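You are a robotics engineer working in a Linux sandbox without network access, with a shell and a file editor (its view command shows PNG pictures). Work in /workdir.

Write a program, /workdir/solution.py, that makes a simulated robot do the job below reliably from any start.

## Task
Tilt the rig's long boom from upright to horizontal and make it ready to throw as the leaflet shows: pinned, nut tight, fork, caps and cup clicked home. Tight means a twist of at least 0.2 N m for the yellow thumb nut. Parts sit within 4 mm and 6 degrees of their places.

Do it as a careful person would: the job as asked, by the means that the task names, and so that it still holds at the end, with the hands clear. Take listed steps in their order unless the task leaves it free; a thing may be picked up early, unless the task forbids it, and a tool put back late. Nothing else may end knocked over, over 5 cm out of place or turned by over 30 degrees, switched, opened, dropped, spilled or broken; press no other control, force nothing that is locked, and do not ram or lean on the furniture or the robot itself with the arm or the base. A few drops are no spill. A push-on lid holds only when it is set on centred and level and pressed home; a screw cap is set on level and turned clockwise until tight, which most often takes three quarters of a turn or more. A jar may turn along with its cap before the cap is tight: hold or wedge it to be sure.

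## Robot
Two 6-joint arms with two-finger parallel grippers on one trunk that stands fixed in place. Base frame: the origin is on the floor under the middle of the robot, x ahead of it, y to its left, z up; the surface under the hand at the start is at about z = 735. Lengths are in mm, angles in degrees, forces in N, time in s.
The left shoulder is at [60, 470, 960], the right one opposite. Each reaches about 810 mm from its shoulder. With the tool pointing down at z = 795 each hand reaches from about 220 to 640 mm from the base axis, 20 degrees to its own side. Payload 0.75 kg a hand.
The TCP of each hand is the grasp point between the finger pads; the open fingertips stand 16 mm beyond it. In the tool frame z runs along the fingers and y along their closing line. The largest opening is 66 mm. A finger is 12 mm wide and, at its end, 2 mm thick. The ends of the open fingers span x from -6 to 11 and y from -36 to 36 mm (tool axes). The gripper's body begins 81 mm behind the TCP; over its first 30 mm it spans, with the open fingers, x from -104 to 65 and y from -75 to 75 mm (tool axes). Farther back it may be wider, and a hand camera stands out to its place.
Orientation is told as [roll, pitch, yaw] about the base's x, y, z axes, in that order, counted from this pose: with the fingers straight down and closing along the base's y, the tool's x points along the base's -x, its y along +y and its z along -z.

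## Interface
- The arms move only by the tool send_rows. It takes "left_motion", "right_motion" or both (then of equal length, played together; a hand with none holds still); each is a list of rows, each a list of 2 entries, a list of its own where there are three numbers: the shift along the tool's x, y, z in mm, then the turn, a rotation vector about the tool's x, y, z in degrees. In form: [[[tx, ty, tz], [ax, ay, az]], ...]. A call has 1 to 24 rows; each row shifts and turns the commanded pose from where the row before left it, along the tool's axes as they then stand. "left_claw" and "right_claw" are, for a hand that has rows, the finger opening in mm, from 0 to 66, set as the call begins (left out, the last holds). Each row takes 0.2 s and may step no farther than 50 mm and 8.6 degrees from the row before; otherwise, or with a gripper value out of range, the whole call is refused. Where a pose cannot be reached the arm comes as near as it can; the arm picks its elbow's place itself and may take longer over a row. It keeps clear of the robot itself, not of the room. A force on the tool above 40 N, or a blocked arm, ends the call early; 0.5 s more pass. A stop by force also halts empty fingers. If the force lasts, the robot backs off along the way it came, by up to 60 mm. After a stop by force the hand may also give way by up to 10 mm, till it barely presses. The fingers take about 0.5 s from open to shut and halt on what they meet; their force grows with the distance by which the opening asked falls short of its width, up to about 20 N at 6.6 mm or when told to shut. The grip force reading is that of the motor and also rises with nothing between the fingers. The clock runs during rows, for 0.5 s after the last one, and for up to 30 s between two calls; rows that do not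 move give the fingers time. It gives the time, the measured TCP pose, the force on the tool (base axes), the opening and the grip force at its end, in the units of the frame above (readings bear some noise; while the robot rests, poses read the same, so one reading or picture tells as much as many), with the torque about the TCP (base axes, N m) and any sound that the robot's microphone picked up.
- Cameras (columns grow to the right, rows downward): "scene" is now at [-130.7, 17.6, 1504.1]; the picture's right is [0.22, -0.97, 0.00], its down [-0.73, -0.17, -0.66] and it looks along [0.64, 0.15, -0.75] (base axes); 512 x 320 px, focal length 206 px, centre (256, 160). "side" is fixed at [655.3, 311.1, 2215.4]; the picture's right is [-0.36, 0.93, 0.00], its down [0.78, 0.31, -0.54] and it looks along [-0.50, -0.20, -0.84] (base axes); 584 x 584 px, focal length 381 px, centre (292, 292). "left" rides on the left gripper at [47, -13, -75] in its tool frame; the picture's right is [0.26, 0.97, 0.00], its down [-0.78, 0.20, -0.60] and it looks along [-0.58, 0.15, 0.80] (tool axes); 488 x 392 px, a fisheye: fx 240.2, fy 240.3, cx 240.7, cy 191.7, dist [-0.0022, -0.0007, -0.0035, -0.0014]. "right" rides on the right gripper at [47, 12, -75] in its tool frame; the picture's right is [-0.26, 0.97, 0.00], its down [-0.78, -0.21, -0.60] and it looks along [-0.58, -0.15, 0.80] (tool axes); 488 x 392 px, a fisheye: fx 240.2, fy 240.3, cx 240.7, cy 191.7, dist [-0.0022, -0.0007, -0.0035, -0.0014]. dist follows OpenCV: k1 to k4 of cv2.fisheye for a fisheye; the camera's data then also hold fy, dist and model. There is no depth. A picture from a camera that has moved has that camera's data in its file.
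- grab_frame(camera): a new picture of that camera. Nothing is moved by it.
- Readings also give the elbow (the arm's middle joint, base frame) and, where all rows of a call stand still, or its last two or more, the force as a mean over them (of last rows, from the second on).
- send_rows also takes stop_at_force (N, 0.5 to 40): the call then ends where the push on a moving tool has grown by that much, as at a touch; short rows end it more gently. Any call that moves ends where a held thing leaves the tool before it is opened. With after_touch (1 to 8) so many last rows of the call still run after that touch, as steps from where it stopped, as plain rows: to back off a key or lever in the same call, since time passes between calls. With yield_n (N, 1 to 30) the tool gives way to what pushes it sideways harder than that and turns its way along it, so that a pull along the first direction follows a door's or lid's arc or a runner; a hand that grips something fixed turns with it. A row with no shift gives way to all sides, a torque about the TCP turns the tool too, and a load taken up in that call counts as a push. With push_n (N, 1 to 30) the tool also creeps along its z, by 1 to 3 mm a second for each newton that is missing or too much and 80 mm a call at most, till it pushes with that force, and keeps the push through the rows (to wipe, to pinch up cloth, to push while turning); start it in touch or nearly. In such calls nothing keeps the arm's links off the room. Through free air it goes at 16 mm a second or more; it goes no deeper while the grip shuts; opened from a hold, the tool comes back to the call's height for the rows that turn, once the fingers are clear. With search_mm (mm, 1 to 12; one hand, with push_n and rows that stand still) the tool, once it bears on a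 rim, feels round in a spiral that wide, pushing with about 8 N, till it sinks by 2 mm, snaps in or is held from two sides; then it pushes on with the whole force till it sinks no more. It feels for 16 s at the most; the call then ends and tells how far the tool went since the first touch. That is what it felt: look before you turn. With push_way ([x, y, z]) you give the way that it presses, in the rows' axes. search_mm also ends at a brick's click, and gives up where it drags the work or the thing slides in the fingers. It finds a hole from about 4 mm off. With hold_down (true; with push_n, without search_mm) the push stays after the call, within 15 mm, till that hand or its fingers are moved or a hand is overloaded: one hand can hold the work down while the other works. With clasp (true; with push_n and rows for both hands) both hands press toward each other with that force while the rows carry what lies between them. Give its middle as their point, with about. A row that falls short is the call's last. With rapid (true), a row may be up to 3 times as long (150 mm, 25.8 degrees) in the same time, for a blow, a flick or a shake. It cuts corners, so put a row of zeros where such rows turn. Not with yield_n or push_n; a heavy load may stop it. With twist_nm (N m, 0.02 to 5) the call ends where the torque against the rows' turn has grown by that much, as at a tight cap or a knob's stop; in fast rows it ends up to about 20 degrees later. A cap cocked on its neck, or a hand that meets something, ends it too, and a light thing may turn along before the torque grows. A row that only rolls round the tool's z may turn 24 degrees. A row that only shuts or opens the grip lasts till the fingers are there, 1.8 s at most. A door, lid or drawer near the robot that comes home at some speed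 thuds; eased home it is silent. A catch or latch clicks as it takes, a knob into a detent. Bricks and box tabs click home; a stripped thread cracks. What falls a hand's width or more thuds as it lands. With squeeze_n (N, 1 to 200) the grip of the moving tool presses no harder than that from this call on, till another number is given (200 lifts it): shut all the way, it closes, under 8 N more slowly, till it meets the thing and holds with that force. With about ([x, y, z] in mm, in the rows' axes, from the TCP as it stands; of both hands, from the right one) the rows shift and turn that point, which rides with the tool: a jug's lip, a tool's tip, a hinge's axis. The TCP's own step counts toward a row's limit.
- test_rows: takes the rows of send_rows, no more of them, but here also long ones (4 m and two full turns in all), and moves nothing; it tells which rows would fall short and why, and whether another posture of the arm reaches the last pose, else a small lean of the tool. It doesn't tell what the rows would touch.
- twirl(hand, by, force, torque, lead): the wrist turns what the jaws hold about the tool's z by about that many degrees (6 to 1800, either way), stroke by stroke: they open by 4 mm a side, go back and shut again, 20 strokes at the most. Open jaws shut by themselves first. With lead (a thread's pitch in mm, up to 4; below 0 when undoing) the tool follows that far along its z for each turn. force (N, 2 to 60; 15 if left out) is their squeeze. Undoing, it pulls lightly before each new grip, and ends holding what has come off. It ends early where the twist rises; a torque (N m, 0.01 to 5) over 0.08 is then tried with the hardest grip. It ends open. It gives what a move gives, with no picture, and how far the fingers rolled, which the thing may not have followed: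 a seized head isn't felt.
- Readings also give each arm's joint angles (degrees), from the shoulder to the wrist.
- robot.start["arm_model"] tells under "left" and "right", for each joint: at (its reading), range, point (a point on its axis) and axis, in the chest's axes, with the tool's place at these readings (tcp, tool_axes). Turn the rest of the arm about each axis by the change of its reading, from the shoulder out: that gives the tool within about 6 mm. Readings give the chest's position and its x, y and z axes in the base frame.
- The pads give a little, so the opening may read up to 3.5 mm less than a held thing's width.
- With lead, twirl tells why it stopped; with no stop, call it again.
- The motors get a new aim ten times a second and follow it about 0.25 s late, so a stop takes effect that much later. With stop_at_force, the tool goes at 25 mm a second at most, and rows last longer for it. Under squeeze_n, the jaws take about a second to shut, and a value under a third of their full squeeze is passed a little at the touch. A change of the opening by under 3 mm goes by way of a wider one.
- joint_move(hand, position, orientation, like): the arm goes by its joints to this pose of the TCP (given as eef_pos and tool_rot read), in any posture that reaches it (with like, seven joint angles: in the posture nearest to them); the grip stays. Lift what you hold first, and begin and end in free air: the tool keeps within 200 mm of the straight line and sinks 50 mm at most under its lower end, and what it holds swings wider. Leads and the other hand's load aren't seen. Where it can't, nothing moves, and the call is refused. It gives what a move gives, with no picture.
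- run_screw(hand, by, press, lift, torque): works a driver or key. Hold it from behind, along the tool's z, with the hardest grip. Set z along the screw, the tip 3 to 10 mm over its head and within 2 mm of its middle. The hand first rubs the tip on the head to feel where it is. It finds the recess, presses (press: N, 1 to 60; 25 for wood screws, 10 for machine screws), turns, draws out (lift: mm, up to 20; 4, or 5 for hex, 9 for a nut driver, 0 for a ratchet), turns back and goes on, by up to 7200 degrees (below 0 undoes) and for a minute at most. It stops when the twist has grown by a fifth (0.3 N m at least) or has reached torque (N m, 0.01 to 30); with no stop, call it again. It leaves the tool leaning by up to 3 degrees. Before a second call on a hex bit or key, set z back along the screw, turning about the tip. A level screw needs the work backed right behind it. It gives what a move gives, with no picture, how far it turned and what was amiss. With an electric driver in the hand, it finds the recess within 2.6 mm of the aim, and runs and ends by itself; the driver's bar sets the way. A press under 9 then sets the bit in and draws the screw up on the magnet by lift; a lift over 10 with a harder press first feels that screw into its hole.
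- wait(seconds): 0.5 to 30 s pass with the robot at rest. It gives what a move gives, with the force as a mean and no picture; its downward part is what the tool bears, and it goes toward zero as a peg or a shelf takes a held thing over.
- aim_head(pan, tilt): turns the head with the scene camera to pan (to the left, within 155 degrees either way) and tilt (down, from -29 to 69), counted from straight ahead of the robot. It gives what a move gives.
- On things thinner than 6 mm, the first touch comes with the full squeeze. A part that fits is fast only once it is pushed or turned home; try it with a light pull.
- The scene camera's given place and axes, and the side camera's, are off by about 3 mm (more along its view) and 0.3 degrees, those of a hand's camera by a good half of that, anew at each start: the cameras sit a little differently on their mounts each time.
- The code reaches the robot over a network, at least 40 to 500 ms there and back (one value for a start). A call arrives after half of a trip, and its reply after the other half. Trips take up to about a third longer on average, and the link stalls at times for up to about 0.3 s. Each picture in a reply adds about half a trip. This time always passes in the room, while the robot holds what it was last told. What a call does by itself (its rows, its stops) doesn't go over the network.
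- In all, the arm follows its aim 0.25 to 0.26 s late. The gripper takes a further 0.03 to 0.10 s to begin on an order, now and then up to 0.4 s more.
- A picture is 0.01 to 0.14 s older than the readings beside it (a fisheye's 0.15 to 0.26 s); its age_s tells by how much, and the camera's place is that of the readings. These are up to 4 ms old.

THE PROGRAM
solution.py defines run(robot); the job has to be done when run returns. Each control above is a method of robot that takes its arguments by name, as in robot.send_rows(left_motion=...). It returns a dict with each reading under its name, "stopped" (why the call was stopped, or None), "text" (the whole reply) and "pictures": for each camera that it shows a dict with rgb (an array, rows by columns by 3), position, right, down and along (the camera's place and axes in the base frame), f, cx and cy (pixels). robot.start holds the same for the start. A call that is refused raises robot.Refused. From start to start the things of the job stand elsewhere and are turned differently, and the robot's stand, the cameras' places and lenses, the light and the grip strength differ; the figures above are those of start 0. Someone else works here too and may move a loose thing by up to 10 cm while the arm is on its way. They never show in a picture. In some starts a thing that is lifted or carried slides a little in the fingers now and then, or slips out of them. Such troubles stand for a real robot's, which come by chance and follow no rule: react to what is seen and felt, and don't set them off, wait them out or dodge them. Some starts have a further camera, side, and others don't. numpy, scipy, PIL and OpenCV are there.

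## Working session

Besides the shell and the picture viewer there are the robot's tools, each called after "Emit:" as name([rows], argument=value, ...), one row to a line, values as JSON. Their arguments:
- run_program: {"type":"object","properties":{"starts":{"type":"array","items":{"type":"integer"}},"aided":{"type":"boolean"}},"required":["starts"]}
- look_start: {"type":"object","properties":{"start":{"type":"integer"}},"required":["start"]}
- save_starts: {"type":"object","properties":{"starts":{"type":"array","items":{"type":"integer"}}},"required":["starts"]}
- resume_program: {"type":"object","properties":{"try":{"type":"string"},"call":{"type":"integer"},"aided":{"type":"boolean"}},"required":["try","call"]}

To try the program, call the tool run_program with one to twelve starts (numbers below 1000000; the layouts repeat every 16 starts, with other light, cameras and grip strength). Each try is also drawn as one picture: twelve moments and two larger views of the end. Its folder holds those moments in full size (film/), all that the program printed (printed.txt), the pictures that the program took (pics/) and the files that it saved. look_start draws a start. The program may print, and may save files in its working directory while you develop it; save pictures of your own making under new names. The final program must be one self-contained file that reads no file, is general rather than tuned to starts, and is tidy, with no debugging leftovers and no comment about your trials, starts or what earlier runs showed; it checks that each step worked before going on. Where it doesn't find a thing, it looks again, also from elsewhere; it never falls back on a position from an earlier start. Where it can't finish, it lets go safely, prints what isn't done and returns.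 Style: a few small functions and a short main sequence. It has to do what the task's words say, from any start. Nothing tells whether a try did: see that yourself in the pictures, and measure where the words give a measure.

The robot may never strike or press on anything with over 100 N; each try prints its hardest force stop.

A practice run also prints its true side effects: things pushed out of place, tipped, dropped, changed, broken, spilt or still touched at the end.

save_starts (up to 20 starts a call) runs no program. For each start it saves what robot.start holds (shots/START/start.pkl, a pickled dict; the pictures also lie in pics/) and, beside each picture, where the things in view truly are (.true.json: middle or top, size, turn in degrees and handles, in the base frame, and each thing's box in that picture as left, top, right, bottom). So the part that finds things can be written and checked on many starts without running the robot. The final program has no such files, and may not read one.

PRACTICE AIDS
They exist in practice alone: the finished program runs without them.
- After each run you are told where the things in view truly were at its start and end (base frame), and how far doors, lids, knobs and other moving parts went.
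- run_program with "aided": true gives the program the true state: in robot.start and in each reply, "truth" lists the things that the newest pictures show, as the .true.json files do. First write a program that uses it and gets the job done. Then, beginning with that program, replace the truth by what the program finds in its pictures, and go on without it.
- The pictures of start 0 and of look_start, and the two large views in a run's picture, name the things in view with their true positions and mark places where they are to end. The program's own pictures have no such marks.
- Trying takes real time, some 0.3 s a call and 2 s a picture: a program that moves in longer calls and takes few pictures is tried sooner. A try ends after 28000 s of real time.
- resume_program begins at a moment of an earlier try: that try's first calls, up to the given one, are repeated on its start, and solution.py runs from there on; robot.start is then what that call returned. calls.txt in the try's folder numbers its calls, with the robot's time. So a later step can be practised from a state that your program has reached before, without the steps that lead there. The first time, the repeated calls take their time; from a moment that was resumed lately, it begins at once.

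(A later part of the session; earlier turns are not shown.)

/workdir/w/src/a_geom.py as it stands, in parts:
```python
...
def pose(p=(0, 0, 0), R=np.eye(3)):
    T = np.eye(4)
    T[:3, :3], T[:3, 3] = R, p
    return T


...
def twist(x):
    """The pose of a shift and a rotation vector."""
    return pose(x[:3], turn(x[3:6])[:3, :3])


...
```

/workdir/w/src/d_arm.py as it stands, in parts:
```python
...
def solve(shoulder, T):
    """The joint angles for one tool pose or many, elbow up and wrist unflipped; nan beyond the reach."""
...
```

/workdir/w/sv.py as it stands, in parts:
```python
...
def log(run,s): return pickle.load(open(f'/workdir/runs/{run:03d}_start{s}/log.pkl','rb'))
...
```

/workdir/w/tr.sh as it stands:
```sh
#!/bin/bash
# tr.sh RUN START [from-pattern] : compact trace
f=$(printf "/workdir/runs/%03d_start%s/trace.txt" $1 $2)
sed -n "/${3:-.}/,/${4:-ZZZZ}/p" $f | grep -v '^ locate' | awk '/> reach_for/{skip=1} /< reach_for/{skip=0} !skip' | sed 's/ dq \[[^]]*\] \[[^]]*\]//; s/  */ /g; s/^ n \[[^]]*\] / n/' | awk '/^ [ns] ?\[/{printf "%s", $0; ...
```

Emit:
run_program(starts=[0,8,13,1,9,12])

```text
start 0: the program ran to its end; ended at 667 s after 370 calls; force stops 0; side effects: none; picture: runs/023_start0/film.png
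truly, at the start (base frame, mm): trigger pin middle [543.0, -321.0, 744.0], turned -45.0 degrees; boom extension middle [346.0, -175.0, 744.0], turned 34.0 degrees; throwing ball middle [413.0, -18.0, 761.0], turned -84.0 degrees; counterweight disc middle [484.0, -135.0, 741.0], turned 76.0 degrees; counterweight disc middle [477.0, 223.0, 741.0], turned 48.0 degrees; counterweight disc middle [336.0, 130.0, 741.0], turned -116.0 degrees; fork post middle [541.0, -173.0, 790.0], turned 99.0 degrees; locking cap middle [406.0, 251.0, 742.0], turned -78.0 degrees; locking cap middle [383.0, 203.0, 742.0], turned -135.0 degrees; ball cup middle [317.0, -13.0, 747.0], turned -176.0 degrees; yellow thumb nut middle [434.0, 134.0, 742.0], turned 129.0 degrees; rig boom middle [509.0, 49.0, 875.0], turned to 55.0 degrees (shut -8.0, open 58.0); boom leaflet middle [747.0, 61.0, 868.0], turned -94.0 degrees
truly, at the end (base frame, mm): trigger pin middle [543.0, -321.0, 744.0], turned -45.0 degrees; boom extension middle [509.0, -142.0, 849.0], turned -90.0 degrees; throwing ball middle [508.0, -208.0, 892.0], turned -68.0 degrees; counterweight disc middle [484.0, -135.0, 741.0], turned 76.0 degrees; counterweight disc middle [477.0, 223.0, 741.0], turned 48.0 degrees; counterweight disc middle [336.0, 130.0, 741.0], turned -116.0 degrees; fork post middle [509.0, -25.0, 801.0], turned 90.0 degrees; locking cap middle [509.0, -109.0, 858.0], turned -44.0 degrees; locking cap middle [509.0, -73.0, 858.0], turned -94.0 degrees; ball cup middle [509.0, -208.0, 863.0], turned 137.0 degrees; yellow thumb nut middle [434.0, 134.0, 742.0], turned 129.0 degrees; headlamp middle [382.0, 579.0, 750.0], turned -80.0 degrees; red lead middle [353.0, -580.0, 738.0]; drive motor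 middle [451.0, 511.0, 752.0], turned -84.0 degrees; receiver block middle [378.0, 645.0, 746.0], turned -86.0 degrees; red plug middle [455.0, -528.0, 742.0], turned -90.0 degrees
truly, parts that move: rig boom turns from -8 (shut) to 58 (open) degrees: 55 at the start, -0.3 to 55 on the way, -0.1 at the end
Mishap: the extension has moved.
The boom is ready to throw.

start 8: the program ran to its end; ended at 781 s after 370 calls; force stops 0; side effects: none; picture: runs/023_start8/film.png
truly, at the start (base frame, mm): trigger pin middle [458.0, -335.0, 744.0], turned 71.0 degrees; boom extension middle [273.0, -196.0, 744.0], turned -94.0 degrees; throwing ball middle [408.0, -225.0, 761.0], turned 49.0 degrees; counterweight disc middle [388.0, 149.0, 741.0], turned 31.0 degrees; counterweight disc middle [382.0, 25.0, 741.0], turned 131.0 degrees; counterweight disc middle [553.0, 330.0, 741.0], turned 122.0 degrees; fork post middle [381.0, -54.0, 790.0], turned 143.0 degrees; locking cap middle [380.0, 310.0, 742.0], turned -48.0 degrees; locking cap middle [526.0, -50.0, 742.0], turned 100.0 degrees; ball cup middle [284.0, 72.0, 747.0], turned -129.0 degrees; yellow thumb nut middle [407.0, 360.0, 742.0], turned 38.0 degrees; rig boom middle [459.0, 99.0, 875.0], turned to 55.0 degrees (shut -8.0, open 58.0)
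truly, at the end (base frame, mm): trigger pin middle [458.0, -335.0, 744.0], turned 71.0 degrees; boom extension middle [458.0, -91.0, 849.0], turned -91.0 degrees; throwing ball middle [457.0, -160.0, 891.0], turned 66.0 degrees; counterweight disc middle [388.0, 149.0, 741.0], turned 31.0 degrees; counterweight disc middle [382.0, 25.0, 741.0], turned 131.0 degrees; counterweight disc middle [553.0, 330.0, 741.0], turned 122.0 degrees; fork post middle [459.0, 25.0, 801.0], turned -89.0 degrees; locking cap middle [459.0, -23.0, 858.0], turned 43.0 degrees; locking cap middle [459.0, -59.0, 858.0], turned 31.0 degrees; ball cup middle [457.0, -158.0, 862.0], turned 124.0 degrees; yellow thumb nut middle [407.0, 360.0, 742.0], turned 38.0 degrees; red lead middle [303.0, -530.0, 738.0]; drive motor middle [401.0, 562.0, 752.0], turned -84.0 degrees; headlamp middle [332.0, 629.0, 750.0], turned -80.0 degrees; red plug middle [405.0, -478.0, 742.0], turned -90.0 degrees; red plug middle [405.0, -582.0, 742.0], turned -90.0 degrees
truly, parts that move: rig boom turns from -8 (shut) to 58 (open) degrees: 55 at the start, -0.2 to 55 on the way, -0.1 at the end
The boom is ready to throw.

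start 13: the program ran to its end; ended at 730 s after 347 calls; force stops 0; side effects: none; picture: runs/023_start13/film.png
truly, at the start (base frame, mm): trigger pin middle [344.0, -179.0, 744.0], turned -92.0 degrees; boom extension middle [256.0, -227.0, 744.0], turned 78.0 degrees; throwing ball middle [437.0, -81.0, 769.0], turned -86.0 degrees; counterweight disc middle [412.0, 228.0, 741.0], turned -47.0 degrees; counterweight disc middle [259.0, 46.0, 741.0], turned 86.0 degrees; counterweight disc middle [324.0, 136.0, 741.0], turned -134.0 degrees; fork post middle [441.0, -317.0, 790.0], turned 100.0 degrees; locking cap middle [388.0, 159.0, 742.0], turned -73.0 degrees; locking cap middle [524.0, -174.0, 742.0], turned -66.0 degrees; ball cup middle [444.0, -403.0, 747.0], turned 99.0 degrees; yellow thumb nut middle [497.0, 165.0, 742.0], turned -17.0 degrees; rig boom middle [459.0, 49.0, 875.0], turned to 55.0 degrees (shut -8.0, open 58.0); boom leaflet middle [667.0, 3.0, 868.0], turned -94.0 degrees
truly, at the end (base frame, mm): trigger pin middle [344.0, -179.0, 744.0], turned -92.0 degrees; boom extension middle [458.0, -142.0, 849.0], turned -91.0 degrees; throwing ball middle [455.0, -209.0, 891.0], turned -42.0 degrees; counterweight disc middle [313.0, 230.0, 741.0], turned -60.0 degrees; counterweight disc middle [259.0, 46.0, 741.0], turned 86.0 degrees; counterweight disc middle [324.0, 136.0, 741.0], turned -134.0 degrees; fork post middle [459.0, -25.0, 801.0], turned 90.0 degrees; locking cap middle [459.0, -73.0, 858.0], turned -65.0 degrees; locking cap middle [459.0, -109.0, 858.0], turned 125.0 degrees; ball cup middle [456.0, -208.0, 863.0], turned -10.0 degrees; yellow thumb nut middle [497.0, 165.0, 742.0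], turned -17.0 degrees; headlamp middle [332.0, 579.0, 750.0], turned -80.0 degrees; red lead middle [303.0, -580.0, 738.0]; drive motor middle [401.0, 511.0, 752.0], turned -84.0 degrees; red plug middle [405.0, -528.0, 742.0], turned -90.0 degrees; receiver block middle [328.0, 645.0, 746.0], turned -86.0 degrees
truly, parts that move: rig boom turns from -8 (shut) to 58 (open) degrees: 55 at the start, -0.2 to 55.1 on the way, -0.1 at the end
The boom is ready to throw.

start 1: the program ran to its end; ended at 1052 s after 503 calls; force stops 1, the hardest at 50 N; side effects: none; picture: runs/023_start1/film.png
truly, at the start (base frame, mm): trigger pin middle [451.0, -122.0, 744.0], turned 5.0 degrees; boom extension middle [326.0, -171.0, 744.0], turned -80.0 degrees; throwing ball middle [316.0, -439.0, 761.0], turned 59.0 degrees; counterweight disc middle [413.0, 73.0, 741.0], turned -61.0 degrees; counterweight disc middle [329.0, 50.0, 741.0], turned 159.0 degrees; counterweight disc middle [494.0, 285.0, 741.0], turned -101.0 degrees; fork post middle [478.0, -208.0, 790.0], turned 18.0 degrees; locking cap middle [425.0, 9.0, 742.0], turned 90.0 degrees; locking cap middle [400.0, -99.0, 742.0], turned -155.0 degrees; ball cup middle [422.0, 164.0, 747.0], turned 83.0 degrees; yellow thumb nut middle [313.0, 277.0, 742.0], turned 28.0 degrees; rig boom middle [509.0, 49.0, 875.0], turned to 55.0 degrees (shut -8.0, open 58.0); red plug middle [455.0, -528.0, 742.0], turned -90.0 degrees
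truly, at the end (base frame, mm): trigger pin middle [502.0, -25.0, 846.0], turned -90.0 degrees; boom extension middle [326.0, -171.0, 744.0], turned -80.0 degrees; throwing ball middle [316.0, -439.0, 761.0], turned 59.0 degrees; counterweight disc middle [509.0, 140.0, 873.0], turned -166.0 degrees; counterweight disc middle [509.0, 140.0, 861.0], turned -122.0 degrees; counterweight disc middle [509.0, 141.0, 849.0], turned -15.0 degrees; fork post middle [509.0, -25.0, 801.0], turned -90.0 degrees; locking cap middle [425.0, 9.0, 742.0], turned 90.0 degrees; locking cap middle [400.0, -99.0, 742.0], turned -155.0 degrees; ball cup middle [422.0, 164.0, 747.0], turned 83.0 degrees; yellow thumb nut middle [509.0, 141.0, 886.0], turned 128.0 degrees; headlamp middle [382.0, 579.0, 750.0], turned -80.0 degrees; red lead middle [353.0, -580.0, 738.0]; drive motor middle [451.0, 511.0, 752.0], turned -84.0 degrees; receiver block middle [378.0, 645.0, 746.0], turned -86.0 degrees; red plug middle [455.0, -528.0, 742.0], turned -90.0 degrees
truly, parts that move: rig boom turns from -8 (shut) to 58 (open) degrees: 55 at the start, -0.2 to 55.5 on the way, 1 at the end
Mishap: the left arm stopped: stopped in row 4 (left hand): the held thing left the tool; the commanded pose is now the measured one.
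The boom is ready to throw.

start 9: the program ran to its end; ended at 1331 s after 565 calls; force stops 1, the hardest at 50 N; side effects: none; picture: runs/023_start9/film.png
truly, at the start (base frame, mm): trigger pin middle [473.0, -96.0, 744.0], turned -19.0 degrees; boom extension middle [321.0, -158.0, 744.0], turned -88.0 degrees; throwing ball middle [477.0, -294.0, 761.0], turned 163.0 degrees; counterweight disc middle [364.0, -30.0, 741.0], turned -79.0 degrees; counterweight disc middle [565.0, 347.0, 741.0], turned -72.0 degrees; counterweight disc middle [367.0, 199.0, 741.0], turned -73.0 degrees; fork post middle [506.0, -360.0, 790.0], turned 101.0 degrees; locking cap middle [458.0, 158.0, 742.0], turned 31.0 degrees; locking cap middle [429.0, -75.0, 742.0], turned -146.0 degrees; ball cup middle [369.0, 124.0, 747.0], turned 14.0 degrees; yellow thumb nut middle [281.0, 319.0, 742.0], turned -165.0 degrees; rig boom middle [509.0, 149.0, 875.0], turned to 55.0 degrees (shut -8.0, open 58.0)
truly, at the end (base frame, mm): trigger pin middle [502.0, 75.0, 846.0], turned -90.0 degrees; boom extension middle [321.0, -158.0, 744.0], turned -88.0 degrees; throwing ball middle [477.0, -294.0, 761.0], turned 163.0 degrees; counterweight disc middle [509.0, 240.0, 861.0], turned -108.0 degrees; counterweight disc middle [509.0, 240.0, 873.0], turned -135.0 degrees; counterweight disc middle [509.0, 240.0, 849.0], turned -119.0 degrees; fork post middle [509.0, 75.0, 801.0], turned 90.0 degrees; locking cap middle [458.0, 158.0, 742.0], turned 31.0 degrees; locking cap middle [429.0, -75.0, 742.0], turned -146.0 degrees; ball cup middle [369.0, 124.0, 747.0], turned 14.0 degrees; yellow thumb nut middle [509.0, 241.0, 886.0], turned 125.0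 degrees; red lead middle [353.0, -480.0, 738.0]; red plug middle [455.0, -532.0, 742.0], turned -90.0 degrees; drive motor middle [451.0, 611.0, 752.0], turned -84.0 degrees; red plug middle [455.0, -428.0, 742.0], turned -90.0 degrees; headlamp middle [382.0, 679.0, 750.0], turned -80.0 degrees
truly, parts that move: rig boom turns from -8 (shut) to 58 (open) degrees: 55 at the start, -0.1 to 55 on the way, 1 at the end
Mishap: the left arm stopped: stopped in row 4 (left hand): the held thing left the tool; the commanded pose is now the measured one.
The boom is ready to throw.

start 12: the program ran to its end; ended at 1231 s after 602 calls; force stops 0; side effects: none; picture: runs/023_start12/film.png
truly, at the start (base frame, mm): trigger pin middle [444.0, -22.0, 744.0], turned -5.0 degrees; boom extension middle [368.0, -137.0, 744.0], turned -117.0 degrees; throwing ball middle [611.0, -384.0, 761.0], turned -104.0 degrees; counterweight disc middle [335.0, 61.0, 741.0], turned 157.0 degrees; counterweight disc middle [318.0, 241.0, 741.0], turned -38.0 degrees; counterweight disc middle [403.0, 190.0, 741.0], turned 166.0 degrees; fork post middle [528.0, -287.0, 790.0], turned 28.0 degrees; locking cap middle [453.0, 115.0, 742.0], turned 163.0 degrees; locking cap middle [432.0, 51.0, 742.0], turned 143.0 degrees; ball cup middle [539.0, -206.0, 747.0], turned -103.0 degrees; yellow thumb nut middle [480.0, 256.0, 742.0], turned -169.0 degrees; rig boom middle [509.0, 49.0, 875.0], turned to 55.0 degrees (shut -8.0, open 58.0)
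truly, at the end (base frame, mm): trigger pin middle [502.0, -25.0, 846.0], turned -90.0 degrees; boom extension middle [368.0, -137.0, 744.0], turned -117.0 degrees; throwing ball middle [611.0, -384.0, 761.0], turned -104.0 degrees; counterweight disc middle [509.0, 141.0, 849.0], turned -146.0 degrees; counterweight disc middle [508.0, 141.0, 873.0], turned 18.0 degrees; counterweight disc middle [508.0, 141.0, 861.0], turned -180.0 degrees; fork post middle [509.0, -25.0, 801.0], turned 90.0 degrees; locking cap middle [453.0, 115.0, 742.0], turned 163.0 degrees; locking cap middle [432.0, 51.0, 742.0], turned 143.0 degrees; ball cup middle [539.0, -206.0, 747.0], turned -103.0 degrees; yellow thumb nut middle [506.0, 124.0, 892.0], turned -174.0 degrees; headlamp middle [382.0, 579.0, 750.0], turned -80.0 degrees; red lead middle [353.0, -580.0, 738.0]; drive motor middle [451.0, 511.0, 752.0], turned -84.0 degrees; receiver block middle [378.0, 645.0, 746.0], turned -86.0 degrees; red plug middle [455.0, -528.0, 742.0], turned -90.0 degrees
truly, parts that move: rig boom turns from -8 (shut) to 58 (open) degrees: 55 at the start, -0.1 to 55 on the way, 1 at the end
Mishap: the nut is not on the rig.
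Mishap: the nut is not to be seen.
Mishap: the nut is not to be seen.
Mishap: the nut is not to be seen.
Mishap: the nut is not to be seen.
Mishap: the nut is not to be seen.
The boom is ready to throw.
```

```bash
cd /workdir/w; for s in 0 8 13; do echo "--- $s"; W=300 ./tr.sh 23 $s '##### mount cup' '== end' | grep -v '^look\|^ feel\|^ mv\|^ refit' | tail -n +4 | tail -11 | cut -c1-300; done; grep -h '#####\|== end' ../runs/023_start0/trace.txt | paste - - | cut -c1-80 | tail -9
```

```text
--- 0
 n[ -0.6 1. -13.7] 3 n[ -0.4 0.1 -11.4] 3 n[ 0.1 0.1 -9.9] 4 n[ 0.6 -0. -8.3] 3 n[ 0.3 -0.1 -7.7] 5 n[-0.3 -0.3 -7.4] 6 n[-1. -0.7 -7.2] 6 n[-0.5 -1.9 -5.5] 6 n[-1.2 -2.1 -5.1] 8 n[-1.4 -2.1 -4.9] 9
 glide -> True
 glide 1.5 [ 0. 0. -4.8] rot [ 0.4 -0.3 0.6]
 n[-0.1 0.2 -3.2] 10 n[-0.9 0.1 -3.2] 10 n[-1.3 0.2 -2.9] 10 n[-1.5 0.2 -2.7] 12
 glide -> False
< enter None 44s
 s[3] [-1.2 0.2 -1.4] [6.9, 4.2, 7.1] s[5] [-2.3 -0.1 -1.5] [2.5, 4.6, 9.1] heard: snap
< press None 10s
 s[0] [0.1 0.1 0.4] [1.7, 1.3, 2.0]
 s[0] [ 0.1 -0.2 0.1] [-4.8, 6.1, -0.4]
== end True t 596 call 332 tilt -0.3
--- 8
 n[ -0.3 -0.1 -15.7] 4 n[ 0.3 0.1 -11.7] 3 n[ 0.3 -0.3 -9.6] 4 n[ 0.3 0.4 -8. ] 4 n[-0.5 0.1 -7.4] 5 n[-0.6 -0.1 -6.8] 5 n[-0.9 -0.2 -6.6] 5 n[-1.3 -0.2 -6.3] 6 n[-1.7 -1.8 -4.8] 6
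 glide -> True
 glide 1.5 [ 0. 0. -4.8] rot [-0.2 -0.7 -0. ]
 n[-0.5 -0.1 -3.4] 8 n[-0.7 -0.1 -3.2] 9 n[-1. -0.2 -2.7] 10 n[-0.8 -0.1 -2.1] 11
 glide -> False
< enter None 44s
 s[3] [-0.2 -0.2 -0.5] [-0.7, -1.6, 8.7] s[5] [-0.3 0.1 -0.5] [1.3, -1.1, 9.5] s[7] [-1.3 -0.2 -0.5] [3.6, 0.9, 8.3] s[9] [-3.2 0.2 -1.8] [2.7, 1.2, 9.0] heard: snap
< press None 16s
 s[0] [-0.2 -0.1 0.8] [-4.0, -2.7, -2.1]
 s[0] [0.2 0.1 0.3] [1.8, -1.9, -2.9]
== end True t 716 call 335 tilt -0.1
--- 13
 n[ 0.9 -0.5 -13.7] 3 n[ 0.5 0.2 -10.3] 4 n[ 0.3 0.9 -8.7] 3 n[-0.6 0.5 -8.6] 4 n[-0.5 0.5 -8.3] 4 n[-0. 0.7 -8. ] 3 n[ 0.1 0.7 -7.8] 4 n[-0. 0.3 -7.8] 6 n[-0.5 -0.1 -7.7] 5 n[-0.6 -0.5 -7.5] 7 n[ 0. -1.7 -5.7] 7 n[-1. -1.8 -5. ] 9 n[-1.6 -1.9 -4. ] 9
 glide -> True
 glide 1.5 [ 0. 0. -3.9] rot [ 0.2 -0.1 0.2]
 n[-0. -0.1 -3.6] 10 n[-0.2 -0.3 -3. ] 11 n[-0.6 -0.3 -2.6] 12
 glide -> False
< enter None 55s
 s[3] [-1.3 -0.1 -0.9] [0.8, 1.7, 5.4] s[5] [-1.7 -0.1 -0.9] [4.0, 3.7, 7.5] s[7] [-1.7 0.2 -1.3] [5.4, 5.8, 8.7] heard: snap
< press None 15s
 s[0] [0. 0.1 0.3] [5.6, 2.0, 0.9]
 s[0] [0. 0.1 0.5] [-2.2, 5.8, 0.3]
== end True t 598 call 292 tilt -0.3
##### mount fork	== end True t 175 call 78 tilt 55.2
##### lower_boom	== end True t 228 call 105 tilt 1.4
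##### mount extension	== end False t 241 call 110 tilt 1.4
##### mount extension	== end True t 298 call 152 tilt 0.9
##### mount cap	== end True t 374 call 204 tilt 0.1
##### mount cap	== end True t 491 call 272 tilt -0.1
##### mount cup	== end True t 596 call 332 tilt -0.3
##### mount ball	== end True t 658 call 368 tilt -0.3
##### stand_back	== end True t 667 call 370 tilt -0.3
```

```bash
cd /workdir/w; for s in 1 9; do echo "--- $s"; sed -n '/##### mount nut/,$p' ../runs/023_start$s/trace.txt | grep 'wring\|more\|STOP\|TROUBLE\|seek\|####\|== end\|refit' | cut -c1-220; done
```

```text
--- 1
##### mount nut
  STOP left send_rows [ -35.   44.   52.   -3.   83. -126.] [7.5, -4.2, 8.0] [0.1, 0.07, -0.05] stopped in row 2 (left hand): it sank and bears again, or is held from two sides; the commanded pose is now the measured one
   seek [-0.3 -1.5  2.8] 7s [7.5, -4.2, 8.0] the left tool went since the first touch: [-0.3, 2.3, -5.7] stopped in row 2 (left hand): it sank and bears again, or is held from two sides; the commanded pose is now th
 refit nut [-0.3  0.9 -0.5  2.3  0.1  0. ] 0.89 1.00 16
== end True t 612 call 328 tilt -0.1
##### tighten
  wring 0.03 lag 0.2 j6 153 o 24.4 [-1.6, 0.3, -9.8]
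  wring 0.02 lag 0.6 j6 152 o 24.1 [-3.6, 1.8, 5.4]
  wring 0.04 lag 0.8 j6 152 o 24.1 [-10.3, 9.2, -0.2]
  wring 0.02 lag 0.8 j6 153 o 24.1 [-6.4, 3.9, 1.0]
  wring 0.05 lag 0.8 j6 153 o 24.3 [-12.8, 10.7, 0.0]
  wring 0.03 lag 0.5 j6 153 o 24.3 [-2.7, 2.5, -10.0]
  wring 0.05 lag 0.7 j6 153 o 24.3 [-17.0, 11.3, -13.8]
  STOP left send_rows [-35.  46.  49.  -1.  86. -77.] [5.8, -2.9, 1.6] [0.02, 0.14, -0.04] stopped in row 17 (left hand): the torque grew by the amount asked; the commanded pose is now the measured one
  TROUBLE the left arm stopped: stopped in row 17 (left hand): the torque grew by the amount asked; the commanded pose is now the measured one
  wring 0.02 lag 0.3 j6 -73 o 24.4 [15.8, -11.6, -7.6]
  wring 0.23 lag 0.7 j6 153 o 24.2 [7.3, -6.3, 9.4]
   more 0.23 lag 1.0 j6 154.4 24.2
   more 0.22 lag 1.1 j6 156.3 24.2
   more 0.28 lag 1.6 j6 157.8 24.2
   more 0.32 lag 1.6 j6 159.8 24.2
   more 0.32 lag 1.5 j6 161.9 24.3
   more 0.26 lag 1.4 j6 164.0 24.2
  STOP left send_rows [-36.  47.  48.  -3.  90. -40.] [-1.2, 2.4, 5.5] [-0.24, -0.14, -0.02] stopped in row 24 (left hand): the force on the tool passed its limit at 50 N (the readings are from after the stop); the comma
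  TROUBLE the left arm stopped: stopped in row 24 (left hand): the force on the tool passed its limit at 50 N (the readings are from after the stop); the commanded pose is now the measured one
  STOP left send_rows [-36.  46.  49.  -3.  89. -37.] [-5.2, 4.5, -1.0] [-0.1, -0.21, -0.02] stopped in row 4 (left hand): the held thing left the tool; the commanded pose is now the measured one
  TROUBLE the left arm stopped: stopped in row 4 (left hand): the held thing left the tool; the commanded pose is now the measured one
== end False t 1006 call 478 tilt 0.3
##### tighten
  wring 0.32 lag 1.7 j6 151 o 24.3 [-9.2, 4.3, 4.0]
   more 0.42 lag 1.9 j6 153.1 24.3
   more 0.39 lag 1.6 j6 155.4 24.3
   more 0.39 lag 1.4 j6 157.6 24.4
   more 0.43 lag 1.9 j6 159.1 24.5
   more 0.37 lag 1.7 j6 161.3 24.4
   more 0.28 lag 1.1 j6 163.9 24.5
== end True t 1040 call 500 tilt 0.6
##### stand_back
== end True t 1052 call 503 tilt 0.6
--- 9
##### mount nut
   seek [-0.5 -0.4  1.2] 18s [-7.2, 0.6, -1.7] the left tool went since the first touch: [-0.3, 0.4, 0.1]
 refit nut [ 2.4  2.   1.  -4.5  0.3 -0. ] 0.70 1.00 11
== end True t 836 call 397 tilt 0.8
##### tighten
  wring 0.05 lag 0.2 j6 152 o 23.1 [-3.4, 1.4, 8.4]
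  wring 0.04 lag 0.5 j6 152 o 24.2 [-6.7, 2.7, -7.2]
  wring 0.04 lag 0.9 j6 151 o 24.3 [1.2, -0.2, 0.2]
  wring 0.22 lag 1.0 j6 151 o 23.9 [-13.4, 6.5, 6.2]
   more 0.18 lag 1.3 j6 152.6 23.9
   more 0.21 lag 1.3 j6 154.6 23.9
   more 0.24 lag 1.3 j6 156.6 23.9
   more 0.24 lag 1.1 j6 158.8 23.9
   more 0.22 lag 1.1 j6 160.8 23.9
   more 0.21 lag 0.8 j6 163.1 23.9
  wring 0.10 lag 0.8 j6 152 o 24.6 [-9.9, 5.0, 2.3]
  wring 0.00 lag 0.8 j6 151 o 25.1 [-15.8, 8.0, -14.2]
  wring 0.01 lag 1.0 j6 151 o 24.7 [-20.6, 9.4, 4.9]
  wring -0.01 lag 0.8 j6 152 o 24.4 [-13.0, 6.0, -4.7]
  STOP left send_rows [-28.  33.  72.   1.  78. 147.] [-5.8, 2.9, 1.3] [-0.07, -0.22, -0.06] stopped in row 15 (left hand): the force on the tool passed its limit at 50 N (the readings are from after the stop); the comma
  TROUBLE the left arm stopped: stopped in row 15 (left hand): the force on the tool passed its limit at 50 N (the readings are from after the stop); the commanded pose is now the measured one
  STOP left send_rows [-29.  31.  74.   1.  77. 149.] [-0.7, 1.9, 1.2] [0.07, -0.06, -0.01] stopped in row 4 (left hand): the held thing left the tool; the commanded pose is now the measured one
  TROUBLE the left arm stopped: stopped in row 4 (left hand): the held thing left the tool; the commanded pose is now the measured one
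== end False t 1266 call 535 tilt 0.9
##### tighten
  wring 0.37 lag 1.6 j6 150 o 24.4 [3.2, -1.5, 6.0]
   more 0.30 lag 1.5 j6 152.4 24.2
   more 0.31 lag 1.2 j6 154.6 24.1
   more 0.38 lag 1.5 j6 156.3 24.1
   more 0.39 lag 1.7 j6 158.2 24.1
   more 0.39 lag 1.8 j6 160.1 24.1
   more 0.44 lag 2.0 j6 161.8 24.1
== end True t 1322 call 563 tilt 0.9
##### stand_back
== end True t 1330 call 565 tilt 0.9
```

```bash
cd /workdir/w; W=400 ./tr.sh 23 12 '##### mount nut' '== end' | head -50 | tail -28
```

```text
 TROUBLE the nut is not on the rig
!!! Mishap: the nut is not on the rig.
== end False t 686 call 384 tilt 0.6
##### mount nut
 mv [-66.3 65.3 -76.9] miss [5.8 7.1 3.8] F [7.6, -5.1, -2.1] o 65.8
look left 50 3.5s [-32. 17. 111. -30. 27. 25.] ext* 0.64:0 cap* 0.90:1 cap* 0.41:0 cup 0.69:1 bal 0.47:1
 mv [ -38.5 -139. 40.3] miss [-0.6 -0.1 0.4] F [-8.2, 12.1, -2.7] o 65.8
look left 51 3.6s [-53. 45. 49. 2. 88. -14.] ext 0.64:0 cap* 0.73:0 cap* 0.45:1 cup 0.69:1 bal 0.47:1
 mv [-12.4 219.8 -13.4] miss [0.1 1. 0.2] F [7.7, -5.1, -1.1] o 65.8
look left 52 3.2s [-32. 15. 103. -3. 66. 1.] ext 0.64:0 cap 0.73:0 cap* 0.34:0 cup 0.69:1 bal 0.47:1
 mv [ 7.9 -380.9 32.4] miss [2.4 3.7 0.2] F [-5.5, 13.6, 0.7] o 65.8
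look left 53 5.3s [ -65. 47. 50. 15. 46. -139.] ext* 0.51:1 cap* 0.73:0 cap* 0.38:1 cup* 0.51:0 bal 0.47:1
 mv [ 20.9 246.2 -13.6] miss [ 0.6 -1.7 0.8] F [8.5, -8.2, -1.3] o 65.8
look left 54 4.3s [ -48. 27. 80. 9. 68. -103.] ext 0.51:1 cap* 0.55:0 cap* 0.63:1 cup 0.51:0 bal 0.47:1
 mv [160.5 95.1 -3.1] miss [ 0. 0.3 -2.2] F [-11.4, 5.8, -0.9] o 65.8
look left 55 2.8s [-27. 45. 49. 1. 82. -41.] ext 0.51:1 cap 0.55:0 cap 0.63:1 cup 0.51:0 bal 0.47:1
 mv [-203. -218.2 -69.8] miss [ 0.7 -3.2 3. ] F [2.0, -2.8, 2.7] o 65.8
look left 56 3.5s [-58. 45. 64. 2. 65. -62.] ext* 0.54:1 cap* 0.93:1 cap 0.63:1 cup 0.51:0 bal 0.47:1
 mv [-97.4 491.3 173.6] miss [-2.5 -1.1 -2.4] F [4.5, 0.6, 0.4] o 65.8
 mv [ 280.8 319.9 -120.1] miss [ 0.3 -0.9 0.3] F [-5.0, -3.4, 0.9] o 65.9
look right 57 3.3s [ 25. 35. 76. 20. 51. -42.] ext 0.54:1 cap 0.93:1 cap* 0.63:1 cup* 0.38:1 bal 0.47:1
 mv [ -56.5 -178.5 -24.3] miss [ 1.1 1. -2.4] F [9.6, 2.3, -2.6] o 65.9
look right 58 3.6s [ 13. 33. 81. 2. 79. -73.] ext 0.54:1 cap 0.93:1 cap 0.63:1 cup* 0.52:1 bal* 0.33:1
 mv [-98.1 156.6 17. ] miss [1.1 1.6 0.2] F [8.3, 4.8, -1.4] o 65.9
look right 59 4.0s [ 37. 21. 96. 2. 65. -113.] ext* 0.41:1 cap 0.93:1 cap 0.63:1 cup 0.52:1 bal 0.33:1
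 mv [-123.3 -297.4 127.5] miss [-0.8 2.3 -1.1] F [7.2, 0.1, 1.9] o 65.9
 mv [ 18.9 -213.4 -138.2] miss [ 0. -1.6 2.1] F [-2.4, 1.9, 1.1] o 65.8
look left 60 3.6s [-47. 4. 125. 13. 58. 31.] ext 0.41:1 cap 0.93:1 cap* 0.63:1 cup 0.52:1 bal 0.33:1
```

```bash
cd /workdir/w; W=500 ./tr.sh 23 12 '##### mount nut' '== end' | sed '/== end/q' | tail -22
```

```text
 mv [-0. 0. 30.] miss [-1.6 0.1 0.4] F [0.7, 0.1, -5.1] o 24.4
 mv [ 27.7 -114.6 146.9] miss [-1.7 -2.2 -0.5] F [15.4, -10.8, 1.7] o 24.4
look left 5.3s [-36. 44. 46. -1. 87. -56.] 
 feel 47 [-2.2 0.6 2.6 -0. -1.5 -0.2] 13/1455 15/1484 
 mv [-3.3 -3. 4.1] miss [-0.5 -0.8 -0.1] F [-14.3, 10.0, -2.9] o 24.4
 mv [ -0.4 -0.8 -12.1] miss [-0.1 1.1 1. ] F [2.4, -1.3, 3.2] o 24.4
look left 6.0s [-36. 46. 46. -2. 87. -56.] 
 feel 48 [-2.1 0.7 2.7 -0.5 -1.2 -0.2] 14/1484 16/1516 
 glide 7.5 [ 0.5 0.8 -14.2] rot [ 0.7 -0.4 -0. ]
 n[ 0.2 0.3 -11.1] 3 n[-0.5 -1.1 -7.7] 4 n[-0.3 -1.3 -6.5] 3 n[-0.5 -0.2 -6.7] -2 n[-0.3 0.3 -6.7] -0 n[ 0.8 -0. -3.6] 5 n[ 0.6 0. -3.4] 10 n[ 0.5 0.1 -3.4] 10 n[ 0.6 0. -3.4] 11
 glide -> False
< enter None 20s
 seek [-4.4 0.2 -2.5] 17s [-8.8, 10.9, 6.0] the left tool went since the first touch: [5.0, 0.0, -0.9]
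 s[2] [-0.4 -0.6 0. ] [-3.5, 6.9, 7.9]
< press None 5s
 s[0] [-2.2 -2.8 0.4] [-4.2, 5.1, -0.3]
 mv [ 0.8 0.7 45. ] miss [2.3 7. 3.9] F [-6.0, 5.5, -1.5] o 36.3
look left 49 3.3s [-37. 48. 36. -2. 94. -56.] 
 refit nut [ 0.5 1.9 1.1 -3. 0.4 -0. ] 0.00 0.92 -0
 TROUBLE the nut is not on the rig
!!! Mishap: the nut is not on the rig.
== end False t 686 call 384 tilt 0.6
```

```bash
cd /workdir/w; W=260 ./tr.sh 23 9 '##### tighten' '== end' | sed '/== end/q' | grep -v more | cut -c1-250 | head -64
```

```text
##### tighten
< reach_for None 23s
 mv [-0.1 0.1 -0. ] miss [0.7 1.2 0.5] F [-3.4, 0.8, 11.2] o 23.1 push [-0. -0. -2.]
 wring 0.05 lag 0.2 j6 152 o 23.1 [-3.4, 1.4, 8.4]
 mv [-1.6 0.8 19.7] miss [-3.5 1.3 -2.2] F [7.4, -3.3, -1.7] o 42.0
 mv [ -3.4 1.3 -13.2] miss [-4.5 3.4 -8.3] F [10.9, -5.3, 0.9] o 42.0
 glide 0 [ -4.5 3.3 -13.3] rot [-0.3 -0.9 0.4]
 n[ -2. 1.8 -11.4] -0 n[-0. 0. -8.4] -0 n[-0.7 0.1 -6.8] 1 n[-0.6 -0.4 -4.4] 1 n[ 0.2 -1. -1.2] 1 n[-0.2 -0.4 -0.3] 0
 glide -> True
 mv [-0. -0. -0.] miss [ 0.5 1.5 -0.5] F [-0.1, -1.2, 0.1] o 24.2 push [-0. -0. -2.]
 wring 0.04 lag 0.5 j6 152 o 24.2 [-6.7, 2.7, -7.2]
 mv [-1. 1.6 13.7] miss [-7. 2.5 9.4] F [-10.9, 6.2, -1.4] o 42.0
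 mv [-7. 2.5 -1.6] miss [-4.4 2.4 3.6] F [11.5, -5.9, 0.1] o 42.0
 glide 0 [-4.4 2.3 -1.4] rot [-0.1 -0. 0.5]
 n[-1.5 0.7 -3.1] 0 n[-0.8 0.2 -0.5] -0 n[-0.3 0. 1.1] 0
 glide -> True
 mv [ 0. -0. 0.] miss [0.6 1.1 0.5] F [3.6, -1.6, 0.9] o 24.3 push [-0. -0. -2.]
 wring 0.04 lag 0.9 j6 151 o 24.3 [1.2, -0.2, 0.2]
 mv [-1.5 2.4 17.9] miss [-4. 1.5 -1.3] F [0.6, 0.7, -2.3] o 42.2
 mv [ -3.9 1.3 -12.3] miss [-2.1 0.1 5.8] F [3.2, -1.5, 3.5] o 42.2
 glide 0 [-2.1 0. 0.8] rot [-0.1 0.2 0.2]
 n[0.7 1.5 2.3] 2
 glide -> True
 mv [0. 0. 0.] miss [-0.3 0.1 1.4] F [-3.0, 1.0, 11.9] o 23.9 push [-0. -0. -2.]
 wring 0.22 lag 1.0 j6 151 o 23.9 [-13.4, 6.5, 6.2]
 mv [-3.6 -3.2 19.7] miss [-0.3 1.1 0.8] F [3.3, -1.5, -1.8] o 42.0
 mv [ -0.3 1. -10.2] miss [-1.3 0.8 4.4] F [2.3, -1.1, 3.1] o 42.0
 glide 0 [-1.3 0.7 -0.6] rot [0.1 0.5 0.1]
 n[-0.2 0.2 1.1] 3
 glide -> True
 mv [0. 0. 0.] miss [0.5 0.8 1.7] F [-11.6, 5.8, 1.3] o 24.6 push [-0. -0. -2.]
 wring 0.10 lag 0.8 j6 152 o 24.6 [-9.9, 5.0, 2.3]
 mv [-0.4 1.3 19.1] miss [-6.5 4.1 -5.5] F [8.1, -4.8, -1.9] o 42.0
 mv [ -6.3 3.9 -16.5] miss [-4.8 4.2 -9.9] F [9.3, -4.3, 1.2] o 42.0
 glide 0 [ -4.7 4.1 -14.8] rot [-0.7 -0.8 0.1]
 n[-1.5 2.6 -9.3] 0 n[ 0.2 0.2 -6.1] -0 n[ 0.1 -0.3 -2.9] -0 n[ 0.2 -0.4 -1.5] 1 n[-1.3 0.2 -1.5] 1 n[-0. -0.6 1.1] 1
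 glide -> True
 mv [0. 0. 0.] miss [ 0.5 2.5 -1.4] F [-14.5, 6.3, -4.8] o 25.1 push [-0. -0. -2.]
 wring 0.00 lag 0.8 j6 151 o 25.1 [-15.8, 8.0, -14.2]
 mv [-2.3 4. 11.6] miss [-7.5 3.2 -8.6] F [2.1, -1.5, -2.1] o 41.9
 mv [ -7.1 2.9 -19.5] miss [-6.5 2. 0.1] F [0.0, 0.2, 1.6] o 41.9
 glide 0 [-6.5 2. -4.9] rot [-0.6 -0.6 0.3]
 n[-4.1 3.5 -5.6] -1 n[-2.8 2.4 -5.9] -1 n[ 1.3 0.2 -0.9] 1 n[ 0.3 -1. 0.5] 2
 glide -> True
 mv [0. 0. 0.] miss [0.5 1.8 1.9] F [-13.7, 4.4, 9.6] o 24.7 push [-0. -0. -2.]
 wring 0.01 lag 1.0 j6 151 o 24.7 [-20.6, 9.4, 4.9]
 mv [-3.2 2.6 19.4] miss [-5.8 1.2 -2.3] F [8.3, -4.3, -1.6] o 41.5
 mv [ -5.7 1. -13.2] miss [-6.4 1.2 -6.4] F [8.6, -5.2, 0.3] o 41.5
 glide 0 [ -6.3 1.2 -11.3] rot [-0.7 -0.9 0.6]
 n[-4.4 0.3 -9.1] -1 n[-1.5 0.1 -8.6] -0 n[ 0.5 0.2 -5.3] -0 n[ 0.3 0.6 -3. ] -1 n[ 0.3 0.6 -3.2] 1 n[-0.1 0.8 -1.5] 1 n[-0.2 0.7 -1.4] 1 n[ 0.8 -0.4 1.1] 0
 glide -> True
 mv [0. 0. 0.] miss [ 0.6 2.6 -1. ] F [-6.4, 2.0, 1.4] o 24.4 push [-0. -0. -2.]
 wring -0.01 lag 0.8 j6 152 o 24.4 [-13.0, 6.0, -4.7]
 mv [-2.2 3.7 11.9] miss [-7.1 -0.8 2.4] F [-2.9, 1.7, -1.1] o 42.5
 mv [-7.1 -1. -8.6] miss [-6.8 -0.2 -0.6] F [11.7, -5.3, -0.3] o 42.5
 glide 0 [-6.8 -0.3 -5.6] rot [-0.6 -0.6 0. ]
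 n[-4.6 0.2 -4.9] -1 n[-1.5 0.3 -5.3] -0 n[-0. -0.3 -1.8] 1 n[-0.1 -0.2 -1.5] 0 n[ 0.6 -0.5 0. ] -1
 glide -> True
 STOP left send_rows [-28. 33. 72. 1. 78. 147.] [-5.8, 2.9, 1.3] [-0.07, -0.22, -0.06] stopped in row 15 (left hand): the force on the tool passed its limit at 50 N (the readings are from after the stop); the commande
 TROUBLE the left arm stopped: stopped in row 15 (left hand): the force on the tool passed its limit at 50 N (the readings are from after the stop); the commanded pose is now the measured one
 STOP left send_rows [-29. 31. 74. 1. 77. 149.] [-0.7, 1.9, 1.2] [0.07, -0.06, -0.01] stopped in row 4 (left hand): the held thing left the tool; the commanded pose is now the measured one
 TROUBLE the left arm stopped: stopped in row 4 (left hand): the held thing left the tool; the commanded pose is now the measured one
 s[0] [-0.4 -0.8 0.2] [-3.8, 1.6, -2.5]
 mv [ 0.8 1.2 45. ] miss [ 4.3 -0.3 -12.4] F [-0.3, 0.1, -5.7] o 15.7
```

```bash
cd /workdir/w; cat > /tmp/x.py <<'E'
from sv import *
np.set_printoptions(precision=2, suppress=True, linewidth=190)
L=log(23,9); side='left'; sh=np.array([60,470.,960]); C=None
first=[i for i,x in enumerate(L) if 'twist_nm' in x[1]][0]
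for i,(n,k,r) in enumerate(L[:first+44]):
    if 'right_joint angles' not in r: continue
    if n=='joint_move' and k['hand']==side: C=pose(k['position'],Rotation.from_euler('xyz',k['orientation'],degrees=True).as_matrix()@DOWN); an=i
    if C is None: continue
    for row in k.get(side+'_motion',[]): C=C@twist(np.r_[row[0],row[1]])
    if i<first-6 or side+'_motion' not in k: continue
    T=pose(r[side+'_eef_pos'],Rotation.from_euler('xyz',r[side+'_tool_rot'],degrees=True).as_matrix()@DOWN)
    a=solve(sh,T); print(i,len(k[side+'_motion']),'TW' if 'twist_nm' in k else '  ','%.1f'%r['t'],a.round(1),solve(sh,C)-a,r[side+'_wrist_force'],r[side+'_opening'])
print(an)
E
python - < /tmp/x.py
```

```text
405 5    851.6 [-27.5  33.5  70.    2.   77.6 -25.9] [-0.14  0.11 -0.5   0.   -0.08 -0.26] [2.4, -1.1, 3.5] 41.0
406 2    853.0 [-27.5  34.1  70.    2.   77.1 -25.9] [-0.09 -0.02 -0.6  -0.05  0.01 -0.21] [-0.2, 0.3, 1.9] 41.0
407 2    854.4 [-27.5  34.3  70.1   2.   76.8 -25.9] [-0.09  0.08 -0.76 -0.05  0.06 -0.21] [0.2, -0.3, 2.4] 41.0
408 2    855.8 [-27.5  34.3  70.1   2.   76.8 -25.9] [-0.07  0.22 -0.87 -0.05  0.04 -0.18] [1.2, 0.7, 2.1] 41.0
409 2    857.3 [-27.6  34.9  70.    2.1  76.8 -26. ] [-0.01 -0.15 -0.89 -0.05 -0.02 -0.13] [-7.2, 3.6, 0.9] 41.0
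410 5    859.5 [-27.5  34.9  69.9   2.1  76.8 -25.8] [-0.05 -0.2  -0.8  -0.06 -0.06 -0.27] [-6.7, 3.5, 0.8] 23.1
411 24 TW 866.5 [-27.6  35.1  69.7   1.9  77.  149.3] [-0.01 -0.09 -0.03 -0.05 -0.29  0.72] [-3.4, 0.8, 11.2] 23.1
412 4    868.4 [-27.6  35.1  69.7   1.8  77.  152.2] [-0.12 -0.06 -0.32  0.03 -0.16  0.18] [-3.4, 1.4, 8.4] 23.1
413 3    870.1 [-27.5  35.2  69.6   2.1  77.1 152.2] [-0.18 -0.2  -0.2  -0.25 -0.28  0.18] [-8.6, 5.5, 2.7] 41.7
414 24    876.0 [-27.6  34.5  68.8   2.4  78.2  40.2] [-0.09 -2.82 -0.04 -0.08 -0.26 -0.28] [-1.6, 1.1, -4.2] 42.0
415 24    882.0 [-27.6  34.2  68.    2.4  79.1 -77.1] [-0.05 -3.32  0.62 -0.03 -0.61  0.08] [-0.8, 1.3, -4.2] 42.0
416 17    886.4 [ -27.7   33.8   67.7    2.6   79.5 -150.4] [ 0.02 -3.42  0.87 -0.19 -0.63  0.17] [7.4, -3.3, -1.7] 42.0
417 5    888.3 [ -27.7   33.7   68.9    2.1   77.5 -150.6] [ 0.14 -3.15  1.26  0.09 -0.73  0.52] [10.9, -5.3, 0.9] 42.0
418 2    889.8 [ -27.6   33.4   69.8    2.1   77.1 -150.6] [ 0.18 -3.34  1.17  0.07 -0.68  0.57] [10.9, -6.2, -0.1] 42.0
419 2    891.2 [ -27.6   33.    71.1    2.1   76.2 -150.5] [ 0.17 -3.24  1.01  0.07 -0.62  0.56] [10.1, -5.6, -0.1] 42.0
420 2    892.6 [ -27.5   33.    71.5    2.    75.6 -150.5] [ 0.14 -3.05  1.2   0.13 -0.69  0.5 ] [10.3, -5.3, 0.8] 42.0
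421 2    894.0 [ -27.5   32.9   72.     2.1   74.9 -150.5] [ 0.12 -2.94  1.21  0.1  -0.67  0.5 ] [9.1, -5.3, 0.8] 42.0
422 2    895.4 [ -27.5   32.9   72.7    2.1   74.3 -150.5] [-0.13 -2.81  1.02  0.11 -0.6   0.24] [9.2, -3.5, 0.6] 42.0
423 2    896.8 [ -27.5   32.9   73.     2.    73.8 -150.5] [-0.18 -2.53  1.02  0.18 -0.57  0.17] [7.4, -4.1, 0.3] 42.0
424 5    899.0 [ -27.6   32.7   73.2    2.2   73.5 -150.7] [-0.1  -2.42  0.79  0.04 -0.27  0.3 ] [8.4, -3.7, 3.3] 24.2
425 24 TW 906.9 [-27.5  32.6  73.2   2.   73.  -40. ] [ 0.02 -2.9   0.63  0.19  0.02  0.89] [9.5, -4.7, -5.0] 24.2
426 24 TW 912.6 [-27.7  32.6  73.1   1.8  73.2  76.6] [ 0.19 -2.74  0.76  0.31 -0.21  0.66] [6.9, -5.4, -2.0] 24.2
427 15 TW 916.7 [-27.6  32.6  73.3   1.8  73.2 149. ] [ 0.12 -2.67  0.63  0.21 -0.25  1.  ] [-0.1, -1.2, 0.1] 24.2
428 4    918.4 [-27.6  32.6  73.3   1.7  73.3 151.6] [ 0.06 -3.13  0.67  0.11 -0.54  0.49] [-6.7, 2.7, -7.2] 24.2
429 3    920.3 [-27.6  32.7  72.9   2.   73.4 151.6] [ 0.07 -3.18  1.04 -0.12 -0.64  0.46] [-3.2, 2.1, -1.7] 42.0
430 24    926.2 [-27.5  34.5  70.1   2.2  75.3  39.7] [-0.02 -1.7   0.72  0.06 -0.22  0.1 ] [-7.4, 4.7, -0.3] 42.0
431 24    932.0 [-27.5  35.1  68.4   2.3  77.4 -77. ] [ 0.02 -2.08  1.01  0.04 -0.3  -0.04] [-8.8, 6.1, -0.9] 42.0
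432 17    936.4 [ -27.6   35.5   67.1    2.6   78.9 -150.2] [ 0.12 -2.37  1.49 -0.17 -0.5   0.21] [-10.9, 6.2, -1.4] 42.0
433 5    938.4 [ -27.6   35.    69.     2.3   77.1 -150.6] [ 0.12 -4.38  2.06 -0.01 -0.65  0.6 ] [11.5, -5.9, 0.1] 42.0
434 2    939.8 [ -27.6   34.2   70.1    2.3   76.8 -150.6] [ 0.06 -4.11  1.84 -0.01 -0.7   0.54] [11.1, -6.9, 0.0] 42.0
435 2    941.2 [ -27.6   34.1   70.7    2.3   76.3 -150.6] [ 0.07 -4.26  1.95 -0.01 -0.66  0.55] [10.7, -5.6, -0.5] 42.0
436 2    942.6 [ -27.6   34.    71.1    2.2   75.8 -150.5] [ 0.04 -4.23  1.87  0.04 -0.52  0.42] [11.1, -5.2, 0.1] 42.0
437 5    944.8 [ -27.6   33.9   71.5    2.2   75.4 -150.6] [ 0.05 -4.07  1.55  0.05 -0.14  0.44] [10.4, -5.2, -0.4] 24.3
438 24 TW 950.6 [-27.5  33.7  71.7   2.1  74.8 -39.8] [ 0.01 -3.62  1.31  0.1  -0.01  0.79] [2.6, -1.2, -1.2] 24.3
439 24 TW 956.5 [-27.6  33.7  71.7   1.7  74.9  76.6] [ 0.05 -3.5   1.36  0.36 -0.06  0.77] [-3.1, 1.7, -0.8] 24.3
440 15 TW 960.5 [-27.6  33.8  71.7   1.9  75.1 149.4] [ 0.09 -3.5   1.42  0.17 -0.31  0.68] [3.6, -1.6, 0.9] 24.3
441 4    962.4 [-27.6  33.8  71.8   1.9  75.  151.5] [ 0.07 -3.84  1.37 -0.02 -0.44  0.94] [1.2, -0.2, 0.2] 24.3
442 3    964.2 [-27.6  33.7  71.8   1.8  74.3 152. ] [ 0.05 -3.81  1.31  0.1   0.23  0.4 ] [6.8, -3.9, -1.1] 42.2
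443 24    970.1 [-27.6  33.7  69.7   2.   75.8  40.2] [ 0.09 -4.05  1.79  0.13 -0.32 -0.16] [5.7, -2.5, 0.1] 42.2
444 24    975.8 [-27.6  33.6  69.3   2.3  76.9 -76.9] [ 0.13 -4.14  1.24  0.06  0.24 -0.03] [5.0, -2.7, -3.4] 42.2
445 17    980.2 [ -27.6   33.5   68.4    2.4   78.5 -149.8] [ 0.1  -4.24  1.48  0.02 -0.29 -0.21] [0.6, 0.7, -2.3] 42.2
446 5    982.3 [ -27.6   34.5   70.2    2.4   76.5 -150.3] [ 0.05 -2.24  1.74 -0.15 -0.16  0.12] [3.2, -1.5, 3.5] 42.2
447 2    983.7 [ -27.8   34.5   70.6    2.3   76.4 -150.7] [-0.01 -2.48  1.64 -0.07 -0.08  0.15] [1.5, -0.8, 1.9] 42.2
448 5    986.0 [ -27.7   34.6   70.5    2.4   76.4 -150.7] [-0.13 -2.6   1.79 -0.16 -0.08  0.15] [-2.4, 3.0, -0.4] 23.9
449 24 TW 991.9 [-27.7  34.9  70.    2.4  76.7 -39.8] [ 0.08 -1.75  2.07 -0.08 -0.69  0.72] [-1.2, 0.5, 10.3] 23.9
450 24 TW 997.7 [-27.7  35.   69.9   2.4  76.8  76.2] [ 0.1  -1.81  2.2  -0.16 -0.77  1.06] [-4.5, 2.8, 7.2] 23.9
451 15 TW 1004.0 [-27.7  35.   69.9   2.4  76.9 148.8] [ 0.06 -1.79  2.25 -0.11 -0.81  1.2 ] [-3.0, 1.0, 11.9] 23.9
452 4    1005.8 [-27.7  35.2  69.6   2.3  77.2 150.9] [ 0.06 -1.61  1.87  0.09 -0.65  0.98] [-13.4, 6.5, 6.2] 23.9
453 2    1007.2 [-27.7  35.4  69.3   2.3  77.6 152.6] [ 0.06 -1.78  2.2   0.08 -1.04  1.27] [-13.1, 5.8, 5.5] 23.9
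454 2    1008.6 [-27.7  35.4  69.3   2.3  77.6 154.6] [ 0.08 -1.8   2.2   0.04 -1.04  1.29] [-9.8, 3.9, 8.1] 23.9
399
```

```bash
cd /workdir/w; cat > /tmp/x.py <<'E'
from sv import *
np.set_printoptions(precision=2, suppress=True, linewidth=190)
def P(p,o): return pose(p,Rotation.from_euler('xyz',o,degrees=True).as_matrix()@DOWN)
LL=[log(23,s) for s in (9,1,0,8)]
for L in LL:
    for x in L: x[2].pop('pictures',None)
def test(V):
  out=[]
  for L in LL:
   for side in ('left','right'):
    sh=np.array([60,-470.*(1 if side=='right' else -1),960]); C=None; M=None
    for n,k,r in L[1:]:
        if 'right_joint angles' not in r: continue
        if n=='joint_move' and k['hand']==side: C=P(k['position'],k['orientation'])
        if r['stopped'] or 'push_n' in k: C=None
        T=P(r[side+'_eef_pos'],r[side+'_tool_rot'])
        if C is not None and side+'_motion' in k:
            D=np.eye(4)
            for row in k[side+'_motion']: D=D@twist(np.r_[row[0],row[1]])
            R=M[:3,:3]
            if V==0: C=C@D
            if V==1: C=pose(C[:3,3]+R@D[:3,3],R@D[:3,:3]@R.T@C[:3,:3])
            if V==2: C=M@D@inv(M)@C
            if V==3: C=pose(C[:3,3]+R@D[:3,3],C[:3,:3]@D[:3,:3])
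            if V==4: C=pose(C[:3,3]+C[:3,:3]@D[:3,3],R@D[:3,:3]@R.T@C[:3,:3])
            out.append(solve(sh,C)-solve(sh,T))
        M=T
  return np.nanstd(out,0),np.nanmean(out,0),len(out)
for V in range(5): print(V,*test(V))
E
python - < /tmp/x.py
```

```text
0 [0.26 1.31 1.13 0.34 0.52 0.41] [ 0.05 -1.16  0.13 -0.04 -0.2   0.17] 1174
1 [1.72 3.74 6.73 4.34 6.86 4.66] [ 0.05 -0.07 -5.44 -0.36  6.16  0.37] 1174
2 [1.64 3.61 6.98 3.91 6.09 3.08] [ 0.06 -0.61 -3.12  0.01  5.09  0.21] 1174
3 [0.79 2.23 3.75 1.05 3.26 1.91] [ 0.04 -2.14 -1.49 -0.11  2.13  0.09] 1174
4 [2.93 4.85 7.59 4.41 6.63 4.43] [-0.39  0.91 -3.4  -0.31  3.47  0.01] 1174
```

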